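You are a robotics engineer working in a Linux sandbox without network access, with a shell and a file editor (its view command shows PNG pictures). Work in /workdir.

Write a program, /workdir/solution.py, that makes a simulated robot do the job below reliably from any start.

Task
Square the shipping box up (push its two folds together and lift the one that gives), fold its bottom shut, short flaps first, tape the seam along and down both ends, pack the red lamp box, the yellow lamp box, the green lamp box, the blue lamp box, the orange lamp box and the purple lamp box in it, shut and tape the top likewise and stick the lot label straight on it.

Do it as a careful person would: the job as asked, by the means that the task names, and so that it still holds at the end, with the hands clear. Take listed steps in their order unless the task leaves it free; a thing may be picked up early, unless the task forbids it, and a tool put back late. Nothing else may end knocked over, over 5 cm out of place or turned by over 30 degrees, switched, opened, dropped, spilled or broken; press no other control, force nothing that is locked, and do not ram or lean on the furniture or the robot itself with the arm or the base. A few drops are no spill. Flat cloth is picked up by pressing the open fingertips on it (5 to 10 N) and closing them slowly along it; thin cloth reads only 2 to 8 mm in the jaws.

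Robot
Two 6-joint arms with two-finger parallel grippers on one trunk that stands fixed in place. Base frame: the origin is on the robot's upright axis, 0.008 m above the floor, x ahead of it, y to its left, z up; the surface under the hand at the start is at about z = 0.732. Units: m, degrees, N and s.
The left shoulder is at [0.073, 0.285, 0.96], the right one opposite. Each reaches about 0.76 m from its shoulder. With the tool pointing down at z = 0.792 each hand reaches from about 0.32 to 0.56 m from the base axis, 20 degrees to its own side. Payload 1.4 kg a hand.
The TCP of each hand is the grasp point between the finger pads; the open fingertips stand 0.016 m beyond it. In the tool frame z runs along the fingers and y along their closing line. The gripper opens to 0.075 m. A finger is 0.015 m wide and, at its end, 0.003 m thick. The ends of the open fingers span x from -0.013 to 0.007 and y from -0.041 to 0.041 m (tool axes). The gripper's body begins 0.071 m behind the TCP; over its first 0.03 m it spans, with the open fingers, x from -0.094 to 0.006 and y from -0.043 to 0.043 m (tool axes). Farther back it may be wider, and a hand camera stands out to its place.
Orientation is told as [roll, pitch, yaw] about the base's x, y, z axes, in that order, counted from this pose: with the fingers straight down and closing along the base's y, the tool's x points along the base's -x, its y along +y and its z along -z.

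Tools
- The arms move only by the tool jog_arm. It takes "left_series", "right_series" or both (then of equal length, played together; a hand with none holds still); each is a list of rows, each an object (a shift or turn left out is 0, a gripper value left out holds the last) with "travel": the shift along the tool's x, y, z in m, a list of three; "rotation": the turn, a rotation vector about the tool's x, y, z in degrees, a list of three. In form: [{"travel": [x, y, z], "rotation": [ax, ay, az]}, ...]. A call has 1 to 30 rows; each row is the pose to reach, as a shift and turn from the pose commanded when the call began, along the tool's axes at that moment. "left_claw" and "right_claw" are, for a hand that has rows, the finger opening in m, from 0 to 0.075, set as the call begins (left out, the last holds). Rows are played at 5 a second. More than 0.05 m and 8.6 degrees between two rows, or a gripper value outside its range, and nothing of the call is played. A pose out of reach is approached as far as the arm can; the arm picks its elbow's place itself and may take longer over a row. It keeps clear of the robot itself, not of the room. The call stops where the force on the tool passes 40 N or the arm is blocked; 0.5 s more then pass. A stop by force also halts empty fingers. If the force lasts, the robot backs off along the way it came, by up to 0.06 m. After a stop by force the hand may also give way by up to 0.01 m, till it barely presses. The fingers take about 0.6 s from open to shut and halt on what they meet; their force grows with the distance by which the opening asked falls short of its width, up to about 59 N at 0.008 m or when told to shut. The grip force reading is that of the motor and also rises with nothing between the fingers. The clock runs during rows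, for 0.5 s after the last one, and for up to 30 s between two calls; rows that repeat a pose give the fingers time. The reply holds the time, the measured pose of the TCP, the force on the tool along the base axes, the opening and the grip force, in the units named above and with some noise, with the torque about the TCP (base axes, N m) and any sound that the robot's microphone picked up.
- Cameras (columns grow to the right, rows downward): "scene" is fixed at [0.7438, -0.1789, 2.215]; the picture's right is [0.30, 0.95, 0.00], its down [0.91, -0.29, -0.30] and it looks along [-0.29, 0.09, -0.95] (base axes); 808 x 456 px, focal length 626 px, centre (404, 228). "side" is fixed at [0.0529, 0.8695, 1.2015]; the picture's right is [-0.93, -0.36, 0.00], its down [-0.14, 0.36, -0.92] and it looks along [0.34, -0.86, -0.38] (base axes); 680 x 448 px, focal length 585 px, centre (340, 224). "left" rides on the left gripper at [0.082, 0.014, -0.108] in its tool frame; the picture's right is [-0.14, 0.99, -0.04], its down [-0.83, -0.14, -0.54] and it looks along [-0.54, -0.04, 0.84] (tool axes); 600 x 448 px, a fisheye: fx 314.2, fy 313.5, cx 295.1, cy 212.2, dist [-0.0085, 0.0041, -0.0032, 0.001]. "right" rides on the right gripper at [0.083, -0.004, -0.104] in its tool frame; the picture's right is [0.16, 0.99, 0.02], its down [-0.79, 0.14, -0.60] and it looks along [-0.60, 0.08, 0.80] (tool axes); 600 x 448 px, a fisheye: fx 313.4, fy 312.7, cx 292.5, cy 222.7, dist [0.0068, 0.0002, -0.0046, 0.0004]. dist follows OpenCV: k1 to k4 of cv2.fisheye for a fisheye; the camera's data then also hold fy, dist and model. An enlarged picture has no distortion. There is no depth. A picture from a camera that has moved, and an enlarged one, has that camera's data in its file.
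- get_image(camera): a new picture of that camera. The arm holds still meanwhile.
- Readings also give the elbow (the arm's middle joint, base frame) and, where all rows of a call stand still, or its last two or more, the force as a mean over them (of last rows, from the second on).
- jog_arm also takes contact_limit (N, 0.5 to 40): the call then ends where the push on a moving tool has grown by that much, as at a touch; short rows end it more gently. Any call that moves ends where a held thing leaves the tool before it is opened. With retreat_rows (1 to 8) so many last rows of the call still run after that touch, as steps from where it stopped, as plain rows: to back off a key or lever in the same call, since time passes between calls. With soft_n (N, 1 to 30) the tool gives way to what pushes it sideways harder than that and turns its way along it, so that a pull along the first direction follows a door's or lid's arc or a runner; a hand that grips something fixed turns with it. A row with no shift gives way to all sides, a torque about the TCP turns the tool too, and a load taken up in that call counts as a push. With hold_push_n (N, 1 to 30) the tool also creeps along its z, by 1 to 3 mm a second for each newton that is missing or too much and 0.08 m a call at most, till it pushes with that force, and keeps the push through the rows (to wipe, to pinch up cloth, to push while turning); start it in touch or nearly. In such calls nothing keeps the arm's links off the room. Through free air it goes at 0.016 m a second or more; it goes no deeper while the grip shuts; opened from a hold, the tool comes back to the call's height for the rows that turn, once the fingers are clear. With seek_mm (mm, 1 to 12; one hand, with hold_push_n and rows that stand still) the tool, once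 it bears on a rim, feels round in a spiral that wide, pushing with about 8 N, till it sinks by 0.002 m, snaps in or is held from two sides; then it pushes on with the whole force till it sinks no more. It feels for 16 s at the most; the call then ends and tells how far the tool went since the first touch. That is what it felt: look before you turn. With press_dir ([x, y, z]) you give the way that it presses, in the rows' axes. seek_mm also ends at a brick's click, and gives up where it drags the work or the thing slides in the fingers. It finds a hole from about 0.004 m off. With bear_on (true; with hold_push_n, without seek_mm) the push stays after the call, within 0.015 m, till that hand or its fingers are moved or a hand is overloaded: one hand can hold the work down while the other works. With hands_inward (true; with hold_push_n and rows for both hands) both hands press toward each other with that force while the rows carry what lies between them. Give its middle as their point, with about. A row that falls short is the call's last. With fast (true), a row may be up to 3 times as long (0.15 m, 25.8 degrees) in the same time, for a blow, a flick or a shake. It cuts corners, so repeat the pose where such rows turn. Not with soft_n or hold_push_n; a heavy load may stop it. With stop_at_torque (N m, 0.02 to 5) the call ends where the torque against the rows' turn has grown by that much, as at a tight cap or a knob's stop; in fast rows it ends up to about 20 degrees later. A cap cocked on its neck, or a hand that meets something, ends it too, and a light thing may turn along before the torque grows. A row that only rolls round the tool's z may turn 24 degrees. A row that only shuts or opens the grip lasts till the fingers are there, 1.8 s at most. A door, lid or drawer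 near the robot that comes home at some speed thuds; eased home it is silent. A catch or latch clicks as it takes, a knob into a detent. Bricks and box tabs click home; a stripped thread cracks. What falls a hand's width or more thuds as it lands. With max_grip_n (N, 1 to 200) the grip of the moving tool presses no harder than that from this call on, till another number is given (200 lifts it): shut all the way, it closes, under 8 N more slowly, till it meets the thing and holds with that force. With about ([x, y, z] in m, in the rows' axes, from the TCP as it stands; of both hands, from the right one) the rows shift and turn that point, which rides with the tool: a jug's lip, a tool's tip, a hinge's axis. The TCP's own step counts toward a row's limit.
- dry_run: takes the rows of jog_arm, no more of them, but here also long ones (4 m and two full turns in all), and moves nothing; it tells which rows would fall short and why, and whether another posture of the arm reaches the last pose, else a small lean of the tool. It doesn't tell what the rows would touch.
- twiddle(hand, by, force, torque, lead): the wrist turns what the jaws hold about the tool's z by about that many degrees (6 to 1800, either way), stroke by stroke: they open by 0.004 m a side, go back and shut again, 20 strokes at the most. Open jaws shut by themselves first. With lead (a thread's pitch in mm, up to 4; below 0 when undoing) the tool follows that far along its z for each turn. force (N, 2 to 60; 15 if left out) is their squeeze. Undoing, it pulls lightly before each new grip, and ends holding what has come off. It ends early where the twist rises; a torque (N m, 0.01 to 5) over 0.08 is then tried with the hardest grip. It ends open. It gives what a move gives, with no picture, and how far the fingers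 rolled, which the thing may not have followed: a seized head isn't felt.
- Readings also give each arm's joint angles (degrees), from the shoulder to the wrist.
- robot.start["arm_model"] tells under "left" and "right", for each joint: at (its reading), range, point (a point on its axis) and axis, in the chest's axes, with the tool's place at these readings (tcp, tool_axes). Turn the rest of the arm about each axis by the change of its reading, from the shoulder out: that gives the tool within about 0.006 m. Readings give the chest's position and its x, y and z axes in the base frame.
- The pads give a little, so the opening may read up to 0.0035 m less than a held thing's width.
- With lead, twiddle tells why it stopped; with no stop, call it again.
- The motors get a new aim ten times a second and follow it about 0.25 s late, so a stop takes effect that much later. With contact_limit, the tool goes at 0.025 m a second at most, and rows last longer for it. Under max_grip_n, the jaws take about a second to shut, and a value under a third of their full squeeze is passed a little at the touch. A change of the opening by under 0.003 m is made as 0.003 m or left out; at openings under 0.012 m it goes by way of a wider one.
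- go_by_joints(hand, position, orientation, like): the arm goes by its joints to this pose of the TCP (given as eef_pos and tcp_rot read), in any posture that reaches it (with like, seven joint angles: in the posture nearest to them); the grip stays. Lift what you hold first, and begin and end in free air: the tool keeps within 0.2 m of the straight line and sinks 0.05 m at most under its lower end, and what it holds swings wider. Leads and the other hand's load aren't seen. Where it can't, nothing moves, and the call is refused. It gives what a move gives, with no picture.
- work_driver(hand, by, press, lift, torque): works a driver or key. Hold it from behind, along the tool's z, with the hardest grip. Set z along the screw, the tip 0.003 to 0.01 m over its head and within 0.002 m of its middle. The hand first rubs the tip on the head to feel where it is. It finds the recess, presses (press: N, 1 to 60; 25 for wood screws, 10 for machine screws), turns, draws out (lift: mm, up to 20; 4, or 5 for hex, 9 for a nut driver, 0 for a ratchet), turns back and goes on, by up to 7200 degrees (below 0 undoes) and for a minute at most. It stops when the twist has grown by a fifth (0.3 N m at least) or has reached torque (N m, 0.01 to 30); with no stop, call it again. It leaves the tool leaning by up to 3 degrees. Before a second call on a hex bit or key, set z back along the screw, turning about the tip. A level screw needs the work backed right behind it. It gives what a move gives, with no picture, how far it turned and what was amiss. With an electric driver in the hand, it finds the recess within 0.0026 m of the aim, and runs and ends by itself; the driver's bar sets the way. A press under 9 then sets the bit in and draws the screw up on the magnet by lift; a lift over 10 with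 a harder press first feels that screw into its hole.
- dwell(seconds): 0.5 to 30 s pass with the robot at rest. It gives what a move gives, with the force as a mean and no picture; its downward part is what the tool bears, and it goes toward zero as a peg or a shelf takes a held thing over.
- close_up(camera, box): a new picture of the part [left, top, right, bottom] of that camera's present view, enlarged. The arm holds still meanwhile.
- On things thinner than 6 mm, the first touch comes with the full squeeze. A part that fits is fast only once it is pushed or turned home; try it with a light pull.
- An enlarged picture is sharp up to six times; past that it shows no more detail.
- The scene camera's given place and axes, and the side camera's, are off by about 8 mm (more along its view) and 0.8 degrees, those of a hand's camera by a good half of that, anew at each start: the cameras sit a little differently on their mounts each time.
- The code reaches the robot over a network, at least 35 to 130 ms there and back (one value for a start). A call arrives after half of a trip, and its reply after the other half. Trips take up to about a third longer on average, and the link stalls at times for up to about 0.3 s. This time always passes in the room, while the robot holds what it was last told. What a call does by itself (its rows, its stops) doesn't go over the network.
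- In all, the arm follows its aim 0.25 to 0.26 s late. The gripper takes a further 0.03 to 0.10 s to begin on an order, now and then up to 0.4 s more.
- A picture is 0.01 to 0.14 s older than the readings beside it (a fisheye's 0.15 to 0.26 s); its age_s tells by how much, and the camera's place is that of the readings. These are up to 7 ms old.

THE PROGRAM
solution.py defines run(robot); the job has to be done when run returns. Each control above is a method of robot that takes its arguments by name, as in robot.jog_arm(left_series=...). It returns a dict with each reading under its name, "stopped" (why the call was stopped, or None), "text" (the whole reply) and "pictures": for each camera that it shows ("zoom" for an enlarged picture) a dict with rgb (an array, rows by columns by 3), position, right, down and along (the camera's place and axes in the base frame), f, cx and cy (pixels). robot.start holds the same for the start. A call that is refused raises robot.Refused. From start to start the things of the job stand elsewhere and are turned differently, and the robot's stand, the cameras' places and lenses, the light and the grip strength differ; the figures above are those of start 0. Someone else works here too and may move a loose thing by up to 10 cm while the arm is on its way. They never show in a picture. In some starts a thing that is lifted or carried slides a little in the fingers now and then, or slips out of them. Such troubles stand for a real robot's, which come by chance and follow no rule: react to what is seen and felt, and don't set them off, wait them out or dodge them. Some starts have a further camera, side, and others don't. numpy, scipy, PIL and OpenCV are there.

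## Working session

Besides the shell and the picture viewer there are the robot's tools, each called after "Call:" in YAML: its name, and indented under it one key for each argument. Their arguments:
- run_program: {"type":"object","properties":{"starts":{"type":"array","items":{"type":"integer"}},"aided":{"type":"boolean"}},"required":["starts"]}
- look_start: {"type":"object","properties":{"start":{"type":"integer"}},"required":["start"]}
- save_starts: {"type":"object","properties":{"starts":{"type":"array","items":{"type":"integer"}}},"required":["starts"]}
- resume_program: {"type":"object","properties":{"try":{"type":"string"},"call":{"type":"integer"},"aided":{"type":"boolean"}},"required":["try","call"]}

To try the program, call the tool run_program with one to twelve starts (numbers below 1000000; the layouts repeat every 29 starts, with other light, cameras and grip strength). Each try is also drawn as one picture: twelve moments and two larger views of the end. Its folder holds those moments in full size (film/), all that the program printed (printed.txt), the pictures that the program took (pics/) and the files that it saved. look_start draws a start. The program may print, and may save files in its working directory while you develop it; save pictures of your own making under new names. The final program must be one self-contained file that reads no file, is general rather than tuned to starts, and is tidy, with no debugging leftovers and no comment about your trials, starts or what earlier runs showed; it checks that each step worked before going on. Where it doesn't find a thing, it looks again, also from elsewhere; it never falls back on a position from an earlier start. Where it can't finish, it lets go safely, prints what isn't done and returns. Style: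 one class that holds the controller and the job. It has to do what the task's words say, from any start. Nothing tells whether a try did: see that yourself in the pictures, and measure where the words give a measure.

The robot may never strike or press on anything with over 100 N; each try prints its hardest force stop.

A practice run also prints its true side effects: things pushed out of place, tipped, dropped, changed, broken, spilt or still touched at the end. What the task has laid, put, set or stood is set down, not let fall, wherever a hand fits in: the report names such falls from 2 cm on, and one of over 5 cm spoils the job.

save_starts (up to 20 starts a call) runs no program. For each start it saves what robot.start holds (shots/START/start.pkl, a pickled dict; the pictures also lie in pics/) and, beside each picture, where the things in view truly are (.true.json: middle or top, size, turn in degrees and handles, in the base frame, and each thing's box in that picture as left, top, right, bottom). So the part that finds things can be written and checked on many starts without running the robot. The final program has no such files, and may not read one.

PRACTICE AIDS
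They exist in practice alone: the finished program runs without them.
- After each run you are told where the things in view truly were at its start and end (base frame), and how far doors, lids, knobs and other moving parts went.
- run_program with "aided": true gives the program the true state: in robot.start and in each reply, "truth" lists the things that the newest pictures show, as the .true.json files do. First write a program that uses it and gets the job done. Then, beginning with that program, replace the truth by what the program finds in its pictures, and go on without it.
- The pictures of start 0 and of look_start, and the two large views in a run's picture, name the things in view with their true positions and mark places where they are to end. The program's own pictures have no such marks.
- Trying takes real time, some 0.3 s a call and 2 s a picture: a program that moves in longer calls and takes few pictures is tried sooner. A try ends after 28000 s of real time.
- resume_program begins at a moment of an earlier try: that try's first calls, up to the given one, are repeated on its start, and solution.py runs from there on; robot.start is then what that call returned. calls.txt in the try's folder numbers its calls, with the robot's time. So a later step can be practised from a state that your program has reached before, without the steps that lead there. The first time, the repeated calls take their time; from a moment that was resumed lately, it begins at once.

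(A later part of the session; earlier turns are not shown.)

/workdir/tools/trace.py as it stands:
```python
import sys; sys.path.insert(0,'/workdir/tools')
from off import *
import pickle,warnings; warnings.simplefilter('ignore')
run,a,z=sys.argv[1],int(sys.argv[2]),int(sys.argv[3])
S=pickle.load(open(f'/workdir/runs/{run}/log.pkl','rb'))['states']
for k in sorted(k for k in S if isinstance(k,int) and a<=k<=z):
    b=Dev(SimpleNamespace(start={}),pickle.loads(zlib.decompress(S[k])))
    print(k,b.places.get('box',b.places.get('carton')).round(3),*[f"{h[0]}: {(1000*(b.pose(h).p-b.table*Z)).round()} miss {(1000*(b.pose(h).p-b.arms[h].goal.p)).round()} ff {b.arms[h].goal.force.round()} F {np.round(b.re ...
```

```bash
cd /workdir; cat src/20_motion.py
```

```text
    # ------------------------------------------------------------------ moving

    def call(self, tool, **arguments):
        reply = getattr(self.robot, tool)(**arguments)
        if "left_eef_pos" in reply:
            self.reply = reply
        self.heard += str(reply.get("heard", "")).replace(",", " ").split()
        return reply

    @staticmethod
    def expect(condition, trouble):
        if not condition:
            raise RuntimeError(trouble)

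    @staticmethod
    def insist(attempt, trouble, times=3):
        """Repeats an attempt till it gives a result."""
        for _ in range(times):
            result = attempt()
            if result:
                return result
            P("   AGAIN:", trouble)
        raise RuntimeError(trouble)

    def take_measured_as_commanded(self, hand):
        arm, q = self.arms[hand], self.joints(hand)
        arm.goal, arm.in_step = self.pose(hand), False
        arm.commanded = q + self.bears(hand) * self.give(hand, q, arm.goal)

    def play(self, rows, claws=None, jolts=0, **options):
        """Plays joint commands, as many for one hand as for the other. After so many stops by force, it still goes on."""
        rows = {hand: np.vstack([self.arms[hand].commanded, q]) for hand, q in rows.items()}
        pieces = 1
        for hand, q in rows.items():
            p, R = self.chain(hand, np.linspace(q[:-1], q[1:], 11))[2:]
            shifts = np.linalg.norm(np.diff(p, axis=0), axis=2)
            turns = np.degrees(np.linalg.norm(np.diff(R, axis=0), axis=(2, 3))) / np.sqrt(2)
            pieces = np.maximum(pieces, np.ceil(10 * np.maximum(shifts / 0.045, turns / 8).max(0)))
            self.arms[hand].claw = (claws or {}).get(hand, self.arms[hand].claw)
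        rows = {hand: np.vstack([q[0], *(np.linspace(a, b, int(n) + 1)[1:] for a, b, n in zip(q, q[1:], pieces))])
                for hand, q in rows.items()}
        count = int(pieces.sum())
        for done in range(0, count, 30):
            arguments = {hand + "_claw": float(claw) for hand, claw in (claws or {}).items()}
            lags = {hand: arm.commanded - self.joints(hand) for hand, arm in self.arms.items()}
            for hand, q in rows.items():
                p, R = self.chain(hand, q[done:done + 31])[2:]
                travels = (p - TIP * R[:, :, 2] - p[0]) @ R[0] + TIP * Z
                arguments[hand + "_series"] = [{"travel": travel.tolist(), "rotation": turn.tolist()}
                                               for travel, turn in zip(travels[1:], unspin(R[0].T @ R[1:]))]
                self.arms[hand].commanded = q[done:done + 31][-1]
            reply = self.call("jog_arm", **arguments, **options)
            stopped = reply["stopped"]
            if stopped:
                row = min(int(stopped.split()[3]) if stopped.split()[3].isdigit() else 30, count - done)
                self.recover({hand: q[done + max(0, row - 2)] for hand, q in rows.items()}, lags)
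                self.check_loads()
                jolts -= "held thing" not in stopped
                self.expect(jolts >= 0, "a move was cut short: " + stopped)
                return self.play({hand: q[done + row:] for hand, q in rows.items()}, claws, jolts, **options)
            self.check_loads()
            if "out of reach" in reply["text"]:
                self.call("dwell", seconds=0.8)
                for hand in rows:
                    self.take_measured_as_commanded(hand)
                raise RuntimeError("a pose was out of reach")

    def recover(self, reached, lags):
        """A stop makes both arms aim at where they then are, so that they sag and cease to press. This takes that into account."""
        self.call("dwell", seconds=0.8)
        for hand, arm in sorted(self.arms.items(), key=lambda item: item[0] not in reached):
            wanted, arm.in_step = reached.get(hand, arm.commanded), False
            arm.commanded = wanted - lags[hand]
            if hand not in reached:
                self.play({hand: [wanted]})
            elif not self.bears(hand):
                self.take_measured_as_commanded(hand)

    def bears(self, hand):
        return bool(self.arms[hand].load) and self.opening(hand) > 0.014

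    def check_loads(self):
        for hand, arm in self.arms.items():
            if arm.load and arm.load.weight and not self.bears(hand):
                self.fallen, arm.load = (hand, arm.load.name), None
                raise InterruptedError(f"a thing has slipped out of the {hand} hand")

    def between(self, ways, step, turn, starts=None):
        """Aims at most a step and a turn apart, on straight lines through each hand's aims."""
        last = dict(starts or {hand: self.arms[hand].goal for hand in ways})
        rows = {hand: [] for hand in ways}
        for goals in zip(*ways.values()):
            turns = [unspin(goal.R @ last[hand].R.T) for hand, goal in zip(ways, goals)]
            count = max(max(np.linalg.norm(goal.p - last[hand].p) / step, np.linalg.norm(by) / turn)
                        for hand, goal, by in zip(ways, goals, turns))
            for hand, goal, by in zip(ways, goals, turns):
                start, last[hand] = last[hand], goal
                for share in np.linspace(0, 1, max(1, int(np.ceil(count - 1e-6))) + 1)[1:]:
                    blend = Aim(*(a + share * (b - a) for a, b in zip(start, goal)))
                    rows[hand].append(blend._replace(R=spin(share * by) @ start.R))
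        return rows

    def move(self, ways, step=0.015, turn=6, claws=None):
        """Moves one hand or both on straight lines through lists of aims."""
        rows = self.between(ways, step, turn)
        self.play({hand: [self.command(hand, row) for row in rows[hand]] for hand in ways}, claws, 2)
        for hand, way in ways.items():
            self.arms[hand].goal = way[-1]

    def move_both(self, steps, step=0.01, turn=4):
        self.move({hand: [aims[hand] for aims in steps] for hand in HANDS}, step, turn)

    def grip(self, hand, claw, force=200):
        goal = self.arms[hand].goal
        self.play({hand: [self.command(hand, goal)] * 3}, {hand: claw}, max_grip_n=force)
        self.arms[hand].goal = goal

    def route(self, hand, start, end, margin=0.02):
        """Postures that lead clear of everything from start to end."""
        arm = self.arms[hand]
        ends = np.array([start, end])
        tips, slack = self.pose_at(hand, ends).p, self.clearance(hand, ends) - 0.002

        def free(a, b):
            q = np.linspace(a, b, int(np.abs(b - a).max() / 3) + 3)
            away = np.linalg.norm(self.pose_at(hand, q).p[:, None] - tips, axis=2)
            return (self.clearance(hand, q) >= np.minimum(margin, (slack + 0.15 * away).min(1))).all()

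        if free(start, end):
            return [end]
        for lift in (0.05, 0.1, 0.16):
            raised = [self.command(hand, shifted(self.pose_at(hand, q), (tips[:, 2].max() + lift - tip[2]) * Z))
                      for q, tip in zip(ends, tips)]
            if free(start, raised[0]) and free(*raised) and free(raised[1], end):
                return [*raised, end]
        for spread in (15, 30, 45):
            vias = start + self.random.random((300, 1)) * (end - start) + self.random.normal(0, spread, (300, 6))
            vias = np.clip(vias, arm.low + 3, arm.high - 3)
            vias = vias[(self.clearance(hand, vias) > margin) & self.faces_outward(hand, vias)]
            from_start, to_end = [], []
            for via in sorted(vias, key=lambda q: np.linalg.norm((ends - q) * (1, 1, 1, 1, 1, 0.3), axis=1).sum())[:40]:
                leaves, arrives = free(start, via), free(via, end)
                if leaves and arrives:
                    return [via, end]
                from_start += [via] * int(leaves)
                to_end += [via] * int(arrives)
            for first, second in itertools.product(from_start[:5], to_end[:5]):
                if free(first, second):
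                    return [first, second, end]
        if margin > 0.005:
            return self.route(hand, start, end, margin / 2)
        raise RuntimeError(f"the {hand} arm finds no clear way")

    def faces_outward(self, hand, q):
        """Whether the wrist lies well ahead of the arm's upright axis, where its posture is plain."""
        wrist = self.chain(hand, q)[0][..., 4, :] - self.arms[hand].base
        return (wrist * mix(q[..., :1], X, Y)).sum(-1) > 0.09

    def travel(self, hand, goal, claw=None):
        """Takes a hand through free air to an aim."""
        arm = self.arms[hand]
        if not arm.in_step:
            self.fall_in_step(hand)
        arm.claw = arm.claw if claw is None else claw
        end = self.command(hand, goal)
        sag = self.give(hand, end, goal)
        way = self.route(hand, self.joints(hand), end - sag)
        way = [np.clip(q + self.give(hand, q, goal), arm.low, arm.high) for q in way[:-1]] + [end]
        self.play({hand: way}, None if claw is None else {hand: claw})
        arm.goal = goal
        if not arm.in_step:
            self.fall_in_step(hand)

    def fall_in_step(self, hand):
        """Rows count from the pose last commanded: after a stop, this makes that pose known again."""
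        arm = self.arms[hand]
        q = np.clip(arm.commanded, arm.low, arm.high)
        p, R = self.chain(hand, q)[2:]
        try:
            reply = self.call("go_by_joints", hand=hand, position=(p - TIP * R[:, 2]).tolist(),
                              orientation=Rotation.from_matrix(R @ DOWN).as_euler("xyz", degrees=True).tolist(),
                              like=np.insert(q, 2, 0).tolist())
        except self.robot.Refused:
            return
        arm.commanded, arm.in_step = q, not reply["stopped"]

    def stand_back(self, hand, points=None):
        """Folds an arm away to where it hides the least of the table, or of these points, from the scene camera."""
        if points is None:
            points = self.patch(vec(0.5, 0, self.table), 0.22, 0.55, 0.055).reshape(-1, 3)
        eye = self.camera_pose("scene")[0]
        rays = unit(np.asarray(points) - eye)
        q = np.array([(SIDE[hand] * swing, lift, bend, nod, 90, 0) for swing in range(-30, 121, 15)
                      for lift, bend, nod in ((-25, 110, 75), (-40, 112, 72), (-55, 108, 78))], float)
        q = q[self.clearance(hand, q) > 0.025]
        balls = self.balls(hand, q)
        misses = np.linalg.norm(np.cross(balls[:, :, None, :3] - eye, rays), axis=-1) - balls[:, :, 3:]
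        hidden = (misses.min(1) < 0.02).mean(1)
        far = np.abs(q - self.joints(hand)).max(1)
        near = self.pose_at(hand, q).p[:, 1] * SIDE[hand] < 0.25
        self.travel(hand, self.pose_at(hand, q[np.argmin(hidden + 0.05 * near + far / 5000)]))
```

```bash
cd /workdir; cat src/50_gun.py src/90_job.py src/99_end.py; ls runs | tail -30
```

```text
    # ------------------------------------------------------------------ taking things up and setting them down

    def choose(self, score, bounds, rounds=15, crowd=8):
        """The numbers within these bounds that score best."""
        return differential_evolution(lambda numbers: -score(numbers), bounds, strategy="randtobest1bin", maxiter=rounds, tol=1e-3,
                                      popsize=crowd, seed=self.random, polish=False).x

    def take(self, name, hand, best_hold, claw, force, width):
        """Takes a thing up, after a last look from close by. A hold is the hand's pose in the thing's frame."""
        for _ in range(3):
            place = self.approach(name, lambda place: {hand: self.grasp(name, place, best_hold(), 0.08)}, claw, True)
            hold = best_hold()
            self.move({hand: [self.grasp(name, place, hold, up) for up in (0.05, 0)]})
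            self.grip(hand, 0, force)
            if abs(self.opening(hand) - width) < 0.007:
                self.bear(name, hand, hold)
                if name == "gun":
                    self.learn_seat()
                self.move({hand: [self.grasp(name, place, hold, 0.04)]})
                return hold
            self.grip(hand, claw)
            self.move({hand: [self.grasp(name, place, hold, 0.08)]})
        raise RuntimeError(f"the {hand} hand gets no hold of the {title(name)}")

    def grasp(self, name, place, hold, up=0):
        """The aim of a hand that has this hold on a thing at a place on the table, or above it."""
        p, R = {"gun": self.lying_gun, "label": self.label_block}.get(name, self.lamp_block)(place)[:2]
        return aim(p + R @ hold.p + up * Z, R @ hold.R)

    def bear(self, name, hand, hold):
        """From now on the thing moves with the hand, and so do its centre of weight and its working point."""
        weight, points = (GUN_WEIGHT, vec(GUN_CENTRE, ROLLER)) if name == "gun" else (LAMP_WEIGHT, vec(ZERO, ZERO))
        p, R = self.grasp(name, self.places[name], hold)[:2]
        balls = wire(self.obstacles.pop(name))
        balls[:, :3] = (balls[:, :3] - p) @ R
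        centre, point = (points - hold.p) @ hold.R
        self.arms[hand].load = SimpleNamespace(name=name, weight=weight, centre=centre, point=point, balls=balls, hold=hold)

    @staticmethod
    def slid(faces, slide):
        """Points of the held gun after a shift and a turn about the finger pads."""
        return [(face + TIP * Z) @ spin(slide[3:]).T - TIP * Z + slide[:3] for face in faces]

    def seat(self, view, spreads):
        """How far the left hand's camera sees the gun slid in the fingers."""
        load, (p, R, _, _) = self.arms["left"].load, self.pose_at("left", view.q)
        likeness = cv2.morphologyEx(self.only_hue(view, "blue"), cv2.MORPH_CLOSE, np.ones((9, 9)))
        slide, met = self.fit([view], [likeness], lambda slide: [p + face @ R.T for face in self.slid(load.faces, slide)],
                              load.slide, spreads, (48, 24, 12, 5))
        P("   seat", slide, round(met, 2)) if spreads[0] < .01 else 0
        return slide if met > 0.4 else load.slide

    def learn_seat(self):
        """Notes how the hand's camera sees the gun sit in the fingers that have just taken it."""
        load, view = self.arms["left"].load, self.look("left")
        hold = load.first_hold = load.hold
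        load.faces, load.slide = self.gun_faces(-hold.p @ hold.R, hold.R.T), np.zeros(6)
        for _ in range(3):
            load.faces = self.slid(load.faces, self.seat(view, (0.01, 0.005, 0.01, 3, 5, 3)))

    def present_hold(self):
        """The hold on the gun, which may have slid in the fingers."""
        load = self.arms["left"].load
        load.slide = self.seat(self.look("left"), (0.003, 0.0005, 0.0003, 0.5, 5, 1.5)) * (1, 0, 1, 0, 1, 0)
        R = load.first_hold.R @ spin(-load.slide[3:])
        load.hold = aim(load.first_hold.p - R @ self.slid([ZERO], load.slide)[0], R)
        load.centre, load.point = (vec(GUN_CENTRE, ROLLER) - load.hold.p) @ R
        return load.hold

    def release(self, hand, claw):
        """Lets go of a thing that has been lowered onto something. It tells how much too high the hand stands."""
        arm = self.arms[hand]
        miss = (self.pose(hand).p - arm.goal.p)[2]
        arm.load, arm.goal = None, shifted(arm.goal, max(0, miss - 0.003) * Z)
        self.move({hand: [arm.goal]})
        self.grip(hand, claw)
        return miss

    def set_down(self, hand, place, claw):
        """Lowers what a hand bears till it stands at a place on the table, and lets go."""
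        load = self.arms[hand].load
        self.travel(hand, self.grasp(load.name, place, load.hold, 0.04))
        hold = self.present_hold() if load.name == "gun" else load.hold
        self.move({hand: [self.grasp(load.name, place, hold, up) for up in (0.012, 0.008, 0.004, -0.001)]}, 0.01)
        self.note(load.name, place)
        self.release(hand, claw)
        self.move({hand: [self.grasp(load.name, place, hold, 0.08)]})

    @staticmethod
    def gun_holds(for_taping):
        """Poses of the hand on the handle, in the gun's frame. For taping, its camera is on the roller's side."""
        leans, y = ((27, 22, 30, 17, 12), -Y) if for_taping else ((27, 22, 32, 17, 38, 12, 44), Y)
        axes = [spin(-lean * Y) @ frame(-Z, y) for lean in leans]
        return [aim(vec(-0.0265, 0, -0.004) + TIP * R[:, 2], R) for R in axes]

    def gun_ease(self, place, hold):
        return self.ease("left", [self.grasp("gun", place, hold, up) for up in (0, 0.08)], ("gun", "arm"), 0.05)

    def take_gun(self, hold):
        self.take("gun", "left", lambda: hold, 0.05, 200, 0.021)

    def shift_gun(self, place):
        self.take_gun(max(self.gun_holds(False),
                          key=lambda hold: min(self.gun_ease(end, hold) for end in (self.places["gun"], place))))
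        self.set_down("left", place, 0.05)

    def parking_place(self, needed=None):
        """A place beside the work where the gun can be taken with the hold needed, or for taping if that can be had."""
        def place_of(numbers):
            radius, azimuth, turn = numbers
            return vec(*(self.arms["left"].base + radius * mix(azimuth, X, Y))[:2], azimuth + turn)

        def score(numbers):
            place = place_of(numbers)
            p, R = self.lying_gun(place)
            balls = wire(self.gun_blocks(p, R))
            footing = self.on_map(self.inland, p + vec(ZERO, HUB, ROLLER) @ R.T) - (0.01, 0.06, 0.02)
            free = min(1, footing.min() / 0.01, self.gap(balls, ("gun", "table")) / 0.01 - 1)
            aside = 4 * min(0.55, balls[:, 1].min() - lamps) - 0.3 * np.linalg.norm(place[:2] - self.places["gun"][:2])
            if free < 0:
                return free + aside - 9
            plain = max(min(self.gun_ease(place, hold), start) for hold, start in holds)
            taping = self.gun_ease(place, needed or self.gun_holds(True)[1])
            return free + aside + (min(plain, taping) if needed else plain + 0.2 * max(taping, -1))

        lamps = max(self.places[name][1] for name in HUES)
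        holds = [(hold, self.gun_ease(self.places["gun"], hold)) for hold in self.gun_holds(False)]
        turns = [(-107, -62), (62, 107)] + [(-40, 40)] * (not needed)
        return place_of(max((self.choose(score, [(0.3, 0.6), azimuths, turn], 12, 8)
                             for azimuths in ((-15, 20), (20, 55)) for turn in turns), key=score))

    def put_gun_back(self):
        """Lays the gun where it was found. If the box stands in the way, that is slid aside."""
        spot = self.gun_blocks(*self.lying_gun(self.home))
        if min(block_gap(wire(spot), block) for block in self.obstacles["box"]) < 0.04:
            self.obstacles["spot"] = spot
            aside = self.packing_place()
            del self.obstacles["spot"]
            self.slide_box(aside)
        self.shift_gun(self.home)
        self.stand_back("left")
        miss = self.locate("gun", "left") - self.home
        P("   gun home", miss)
        self.expect(np.linalg.norm(miss[:2]) < 0.03 and abs(wrap(miss[2])) < 15, "the tape gun doesn't lie in its place")

    # ------------------------------------------------------------------ the job

    def steps(self):
        tape = partial(self.insist, self.lay_strip, "the tape doesn't go on in one piece")
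        return [("find the things", self.survey),
                ("lay the tape gun ready", lambda: self.shift_gun(self.parking_place())),
                ("square the box up", partial(self.insist, self.square_up, "the carton doesn't open", 4)),
                ("stand it on its head", self.stand_up),
                ("fold its bottom shut", self.shut_flaps),
                ("tape its bottom", tape),
                ("turn it over", self.turn_over),
                ("bring it to the lamp boxes", self.bring_box_to_lamps),
                *((f"pack the {title(name)}", partial(self.pack, name, slot)) for name, slot in zip(HUES, SLOTS)),
                ("slide the box back", lambda: self.slide_box(self.work_place())),
                ("fold its top shut", self.shut_flaps),
                ("tape its top", tape),
                ("put the tape gun back", self.put_gun_back),
                ("stick the label on", self.stick_label)]

    def find_fallen(self):
        """Finds what has slipped out of a hand."""
        hand, name = self.fallen
        guess = vec(*self.pose(hand).p[:2], *self.places[name][2:])
        self.grip(hand, 0.05)
        self.stand_back(hand)
        self.locate(name, hand, guess, 0.25)

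    def see_through(self, step):
        """Does a step, and does it anew if a thing slips out of the fingers on the way."""
        for _ in range(4):
            try:
                return step()
            except InterruptedError:
                P("   FALLEN", self.fallen, self.pose(self.fallen[0]).p)
                self.find_fallen()
        raise RuntimeError("things keep slipping out of the fingers")

    def let_go(self, hand):
        """Sets down what a hand bears, or draws it off what it touches, and folds the arm away."""
        arm = self.arms[hand]
        if arm.load:
            self.set_down(hand, self.places[arm.load.name], min(OPEN, self.opening(hand) + 0.02))
        else:
            self.move({hand: [self.pose(hand)]})
            self.grip(hand, 0.03)
            self.move({hand: [shifted(arm.goal, 0.05 * Z - 0.03 * arm.goal.R[:, 2])]})
        self.stand_back(hand)

    def run(self):
        steps = self.steps()
        try:
            while steps:
                self.see_through(steps[0][1])
                del steps[0]
        except (RuntimeError, InterruptedError, self.robot.Refused) as trouble:
            print(f"Stopped, as {trouble}. Not done: {', '.join(what for what, _ in steps)}.")
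            for hand in HANDS:
                with suppress(RuntimeError, InterruptedError, self.robot.Refused):
                    self.let_go(hand)


def run(robot):
    BoxPacker(robot).run()
120_start23
120_start26
120_start3
120_start4
120_start8
121_start23
122_start116
122_start121
122_start122
122_start123
122_start126
122_start127
122_start129
122_start131
122_start133
122_start134
122_start139
122_start144
123_start116
123_start126
123_start134
123_start146
123_start147
123_start154
123_start161
123_start164
123_start166
123_start169
123_start170
123_start172
```

```bash
cd /workdir; cat src/65_tape.py; ./py tools/trace.py 123_start126 212 224; tail -30 runs/123_start126/out.txt
```

```text
    # ------------------------------------------------------------------ taping

    def tape_strokes(self, hold):
        """The ways of the gun's roller: up the right wall, along the seam, down the left wall, and away to cut."""
        def roller(along, up, lean, force=ZERO, across=0):
            R, point = frame(-Y, mix(lean, X, Z)), vec(along, across, up)
            return aim(point + R @ (hold.p - ROLLER), R @ hold.R, force, point)

        def astride(out, up, force=ZERO):
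            inward = mix(45, -Z, -X)
            return aim(vec(LENGTH / 2 + BOARD + out, 0, up) + 0.015 * inward, frame(mix(28, inward, Y), X - Z) @ spin(180 * Z), force)

        def lifted(lean, *off):
            return shifted(self.bar(lean, 0, 0.01, 0.016, 16), vec(*off))

        steeper, end = (6, -0.05) if self.rim == ON_BOTTOM else (0, -0.058)  # the top's tape ends where the bottom's does
        return SimpleNamespace(
            across=[roller(-0.2, 0.07, 35), roller(0.15, 0.07, 32), roller(0.15, 0, 22)],
            start=[roller(0.145, -0.025, 14), roller(0.138, -0.044, 14), roller(0.126, -0.044, 14)],
            up=[roller(0.114, up, 14, -7.5 * X) for up in (-0.044, end - 0.003, -0.008)],
            onto=[roller(0.127, 0.004, 15), roller(0.118, 0.027, 16)],
            press=[roller(0.09, 0.025, 11), roller(0.087, 0.013, 10)]
            + [roller(along, 0.013, 10, -10 * Z) for along in (0.087, 0.087, 0.097, 0.097, 0.083)],
            along=[roller(along, 0.013, lean, -8 * Z) for along, lean in ((0.078, 18), (0.06, 22), (0.02, 28), (-0.09, 28))]
            + [roller(-0.09, 0.013, 42, -8 * Z)],
            over=[roller(-0.1, 0.013, 45, -7 * Z), roller(-0.106, 0.016, 48), roller(-0.138, 0.014, 50),
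                  roller(-0.138, -0.01, 51), roller(-0.131, -0.025, 52)],
            down=[roller(-0.126, up, 52, 7.5 * X - pull * Z) for up, pull in ((-0.023, 0), (-0.014, 0), (-0.024, 1.5), (end, 1.5))],
            off=[roller(-0.126, end, 52), roller(-0.145, -0.053, 45), roller(-0.16, -0.055, 25)],
            cut=[roller(along, -0.06, 40, across=0.03) for along in (-0.18, -0.2, -0.22, -0.24)],
            hold=[self.bar(80, 19, swing=13)],
            give_way=[self.bar(82, 0, swing=16), lifted(84, 0, 0, 0), lifted(84 - steeper, -0.01, -0.115, 0),
                      lifted(84 - 2 * steeper, 0.017, -0.124, -0.04)],
            hold_end=[astride(0.025, 0.03), astride(-0.001, 0.004), astride(-0.001, 0, -2 * X - 12 * Z)])

    def taping_ease(self, place, hold):
        """Like ease, for the left hand's reach to both ends and for the right arm's distance from it and from the trunk."""
        def commanded(hand, goal):
            arm, q = self.arms[hand], self.posture(hand, goal)[0]
            return self.balls(hand, q + self.give(hand, q, goal) - arm.offsets, 0.02, False) - (*arm.shift, 0)

        strokes = self.tape_strokes(hold)
        holding, aside, *aims = (self.on_box(goal, place) for goal in (
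            strokes.hold[0], strokes.give_way[-1], strokes.start[1], *strokes.up[1:], strokes.press[2], strokes.down[-1]))
        room = min(self.room("left", goal) for goal in aims[1:])
        if room < -6:
            return room
        holder = commanded("right", holding)
        gaps = [ball_gap(commanded("left", goal), holder) for goal in aims[:4]]
        gaps.append(block_gap(commanded("right", aside)[8:], self.obstacles["robot"][0]) + 0.008)
        return min(1, (room + 3) / 12, (min(gaps) - 0.018) / 0.018)

    def work_place(self):
        """Where the box can best be shut and taped."""
        def score(numbers):
            place = vec(*numbers, 90)
            lane = rod(*(self.on_box(aim(vec(along, 0, -0.06), DOWN), place).p for along in (-0.25, 0.16)), 0.03)
            free = min(1, self.gap(wire(self.standing_box(place)[::3]), apart) / 0.03, self.on_map(self.inland, place) / 0.02 - 4,
                       self.gap(lane, (*apart, "gun")) / 0.005)
            rooms = vec(*(self.room(hand, self.on_box(goal, place)) for hand, goal in hardest))
            taping = min(max(self.taping_ease(place + drift + spread, hold) for hold in self.gun_holds(True))
                         for spread in ((0.004, -0.005, 3, 0), (-0.004, 0.004, -3, 0)))
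            return 2 * free + np.minimum(rooms / 10, 0.8).sum() + 2 * taping - np.abs(numbers - (0.435, 0.05, -72)) @ (2, 2, 0.005)

        strokes, apart = self.flap_strokes(), ("carton", "box", "table")
        drift = (-0.005, -0.005, 1, 0) if self.rim == ON_FLAPS else (0.006, -0.022, 8, 0)  # as the flaps are folded
        hardest = [("right", goal) for goal in (strokes.short["right"][-1], *strokes.both[2::4], strokes.hold[-1])]
        hardest += [("left", goal) for goal in (*strokes.short["left"][2::6], strokes.front[3])]
        return vec(*self.choose(score, [(0.41, 0.5), (-0.05, 0.14), (-88, -60)], 10, 6), 90)

    def unroll(self, ways):
        """Like work. It tells how often tape was heard to come off the roll, and 0 if it was heard to part."""
        before = len(self.heard)
        self.work(ways, 0.006)
        return self.heard[before:].count("rip") * ("snap" not in self.heard[before:])

    def roller_miss(self):
        """How far the roller stands from its aim, along the box's axes."""
        arm, pose = self.arms["left"], self.pose("left")
        return (pose.p - arm.goal.p + (pose.R - arm.goal.R) @ arm.load.point) @ spin(self.places["box"][2] * Z)

    def roller_height(self):
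        pose = self.pose("left")
        return (pose.p + pose.R @ self.arms["left"].load.point)[2] - self.table - self.rim

    def aligned_strokes(self, up=0):
        """The strokes for the present hold: shifted up, and across the seam by what the scene camera sees the roll stand off."""
        def shape(shift):
            return [roll + shift @ spin(self.places["box"][2] * Z).T]

        load, pose = self.arms["left"].load, self.pose("left")
        rim, R = HUB + 0.0545 * mix(np.arange(0, 360, 15)[:, None], X, Y), pose.R @ load.hold.R.T
        roll = pose.p + (np.vstack([rim - 0.024 * Z, rim + 0.024 * Z]) - load.hold.p) @ R.T
        view = self.look("scene", self.patch(roll.mean(0), 0.12, 0.12, 0.12).reshape(-1, 3))
        view.watched = "left"
        shift, met = self.fit([view], [self.only_hue(view, "yellow")], shape, ZERO, (0.008, 0.008, 0.002), (24, 12, 5))
        P("   roll", (1000 * shift).round(1), round(met, 2), "up", round(1000 * up, 1))
        hold = shifted(load.hold, 1.4 * shift[1] * (met > 0.3) * Z + up * R[2])
        load.point = (ROLLER - hold.p) @ hold.R
        return self.tape_strokes(hold)

    def roll_on_wall(self, way, holding):
        """Presses the roller on while the right hand backs the box, and rolls it along the wall where that is felt to be.

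        It tells whether the tape was heard to stick well down the wall.
        """
        def ramp(goal, shares):
            self.work({"left": [Aim(*goal[:2], share * goal.force, share * goal.moment) for share in shares],
                       "right": [holding._replace(force=holding.force - 0.67 * share * goal.force * X) for share in shares]},
                      claws={"right": self.arms["right"].claw + 0.0035})  # so that the fingers don't wedge on the box

        ramp(way[0], (0.15, 0.3, 0.3, 0.5, 0.65, 0.8, 1, 1))
        P("   press", (1000 * self.roller_miss()).round(), (1000 * (self.pose("right").p - self.arms["right"].goal.p) @ spin(self.places["box"][2] * Z)).round(), self.heard.count("rip"))
        place, stuck = self.places["box"], False
        felt = vec(*self.roller_miss()[0] * mix(place[2], X, Y), 0)
        self.note("box", place + felt)
        for goal in self.between({"left": way}, 0.0105, 6, {"left": way[0]})["left"]:
            before = self.roller_height()
            if self.unroll({"left": [goal]}) and (before + self.roller_height()) / 2 < -0.028:
                stuck = True
        ramp(way[-1], (0.8, 0.6, 0.4, 0.2, 0))
        self.note("box", place + felt / 2)
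        return stuck

    def bring_gun(self, hold):
        """Brings the gun across the box. If it has slid in the fingers, it is laid down again, and this tells False."""
        across = self.tape_strokes(hold).across
        if not self.arms["left"].load:
            self.take_gun(hold)
            self.travel("left", self.on_box(across[0]))
            self.work({"left": across}, 0.03)
        present = self.present_hold()
        if alike(present, hold, 0.004, 4):
            return True
        self.work({"left": self.tape_strokes(present).across[1::-1]}, 0.03)
        self.set_down("left", self.places["gun"], 0.05)
        return False

    def tape_right_end(self, hold):
        """Starts the tape on the right wall and rolls it over the edge. It tells whether the tape stuck all the way."""
        self.insist(partial(self.bring_gun, hold), "the tape gun keeps sliding in the fingers", 4)
        strokes, aside = self.aligned_strokes(), 0
        self.work({"left": strokes.start})
        if self.roll_on_wall(strokes.up, strokes.hold[-1]):
            cuts = self.heard.count("snap")
            self.work({"left": strokes.onto}, 0.006)
            for _ in range(3):
                stuck = self.unroll({"left": [goal._replace(p=goal.p - aside * Y) for goal in strokes.press]})
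                _, aside, above = self.roller_miss()
                if stuck and above > -0.012 and self.heard.count("snap") == cuts:
                    return strokes
            self.work({"left": strokes.press[1::-1]})
        self.work({"left": [shifted(strokes.across[1], 0.04 * Z), strokes.across[2]]}, 0.015)
        self.follow_box()
        return None

    def tape_left_end(self):
        """Rolls the tape from the seam's end down the left wall. It tells whether the tape stuck."""
        self.present_hold()
        strokes = self.aligned_strokes(np.clip(1.3 * (self.roller_height() - 0.0065), -0.005, 0.008))
        self.work({"left": strokes.over})
        if self.roll_on_wall(strokes.down, strokes.hold_end[-1]):
            return True
        self.work({"left": [strokes.off[1], *strokes.over[:0:-1], shifted(strokes.along[-1], 0.01 * (X + Z)), strokes.along[-1]]})
        return False

    def cut_tape(self, strokes):
        """Draws the gun off the left wall till its blade is heard to part the tape."""
        cuts = self.heard.count("snap")
        self.work({"left": strokes.off})
        for goal in strokes.cut:
            if self.heard.count("snap") == cuts:
                self.work({"left": [goal]})
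        return self.heard.count("snap") > cuts

    def lay_strip(self):
        """Tapes the seam and both ends while the right hand holds the box. It tells whether the strip went on in one piece."""
        def ease(hold):
            return 3 * self.taping_ease(self.places["box"], hold) + max(0, self.gun_ease(self.places["gun"], hold))

        self.stand_back("left")
        self.follow_box()
        hold = max(self.gun_holds(True), key=ease)
        P("   taping ease", self.taping_ease(self.places["box"], hold), hold.R[2, 2])
        if self.gun_ease(self.places["gun"], hold) < 0.5:
            self.shift_gun(self.parking_place(hold))
        strokes = self.tape_strokes(hold)
        if np.linalg.norm(self.pose("right").p - self.on_box(strokes.hold[0]).p) > 0.06:
            self.travel("right", self.on_box(strokes.give_way[1]), 0.02)
        self.work({"right": strokes.hold})
        self.follow_box()
        strokes = self.insist(partial(self.tape_right_end, hold), "the tape doesn't stick on the right end", 4)
        cuts = self.heard.count("snap")
        self.work({"right": strokes.give_way}, 0.015)
        stuck = self.unroll({"left": strokes.along}) > 3
        self.follow_box()
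        self.travel("right", self.on_box(strokes.hold_end[0]), 0.032)
        self.work({"right": strokes.hold_end})
        self.insist(self.tape_left_end, "the tape doesn't stick on the left end")
        whole = self.heard[:-2].count("snap") == cuts
        cut = self.cut_tape(strokes)
        self.work({"right": strokes.hold_end[::-1]}, claws={"right": 0.045})
        self.stand_back("right")
        self.set_down("left", self.places["gun"], 0.05)
        self.peek_ends()
        return stuck and whole and cut

212 [  0.436   0.048 -77.341  87.81 ] l: [481. 332.  13.] miss [-0. -1.  3.] ff [0. 0. 0.] F [-1. -1.  2.] r: [456.  34. 191.] miss [ 0.  1. -4.] ff [  0.   0. -19.] F [-0. -1. 16.]
213 [  0.436   0.048 -77.341  87.81 ] l: [485. 335.  52.] miss [3. 2. 1.] ff [0. 0. 0.] F [-0. -0. -6.] r: [456.  34. 191.] miss [ 0.  1. -4.] ff [  0.   0. -19.] F [ 0. -1. 18.]
215 [  0.436   0.048 -77.341  87.81 ] l: [396. 322. 433.] miss [ 3. -0.  3.] ff [0. 0. 0.] F [2. 1. 0.] r: [456.  34. 191.] miss [ 0.  1. -4.] ff [  0.   0. -19.] F [ 0. -2. 17.]
216 [  0.436   0.048 -77.341  87.81 ] l: [478. -57. 377.] miss [-0.  2.  4.] ff [0. 0. 0.] F [-1.  3. -4.] r: [456.  34. 191.] miss [ 0.  1. -4.] ff [  0.   0. -19.] F [-1. -1. 17.]
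218 [  0.436   0.048 -77.341  87.81 ] l: [478. -57. 377.] miss [-0.  2.  4.] ff [0. 0. 0.] F [-0.  0. -4.] r: [456.  34. 191.] miss [ 0.  1. -4.] ff [  0.   0. -19.] F [-0. -0. 17.]
219 [  0.436   0.048 -77.341  87.81 ] l: [395. 329. 437.] miss [-0.  4.  3.] ff [0. 0. 0.] F [-0. -0. -5.] r: [456.  34. 191.] miss [ 0.  1. -4.] ff [  0.   0. -19.] F [ 0. -2. 17.]
223 [  0.436   0.048 -77.341  87.81 ] l: [481. 319.  53.] miss [  86.   -6. -382.] ff [0. 0. 0.] F [-0. -0. -3.] r: [456.  35. 189.] miss [ 1.  2. -5.] ff [  0.   0. -19.] F [ 1. -0. 17.]
== [186] t=385.9 s5
   done: fold its bottom shut cpu 2
   box [  0.429   0.047 -77.801  88.11   90.051  89.675  90.     90.   ] 0.99
   taping ease 0.4498108426514885 -0.8910065241883678
   seat [0.0005 0.0002 0.     0.0276 0.7854 0.3416] 0.78
   box [  0.436   0.048 -77.341  87.81   89.805  89.642  90.     90.   ] 0.77
[215] reach (travel) -101.0 left [ 12.  42.  14. 131. 118. -87.]
   seat [ 0.0073 -0.0001  0.0001 -0.0663 -5.1655 -0.4117] 0.82
[221] !! the left wrist leant on something, up to 13 N
[221] !! stopped in row 8 (left hand): the arm was blocked; the commanded pose is now the measured one
[222] !! the left wrist leant on something, up to 5 N
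ABORT ^^^^^^^^^^^^^^^^^
  File "solution.py", line 1220, in set_down
    self.travel(hand, self.grasp(load.name, place, load.hold, 0.04))
    ~~~~~~~~~~~^^^^^^^^^^^^^^^^^^^^^^^^^^^^^^^^^^^^^^^^^^^^^^^^^^^^^
  File "solution.py", line 2174, in travel
    s.worst = (0,); BoxPacker.travel(s, *a, **k); s.mark()
                    ~~~~~~~~~~~~~~~~^^^^^^^^^^^^
  File "solution.py", line 545, in travel
    self.play({hand: way}, None if claw is None else {hand: claw})
    ~~~~~~~~~^^^^^^^^^^^^^^^^^^^^^^^^^^^^^^^^^^^^^^^^^^^^^^^^^^^^^
  File "solution.py", line 435, in play
    self.expect(jolts >= 0, "a move was cut short: " + stopped)
    ~~~~~~~~~~~^^^^^^^^^^^^^^^^^^^^^^^^^^^^^^^^^^^^^^^^^^^^^^^^
  File "solution.py", line 389, in expect
    raise RuntimeError(trouble)
RuntimeError: a move was cut short: stopped in row 8 (left hand): the arm was blocked; the commanded pose is now the measured one


== [223] t=457.6 end
```

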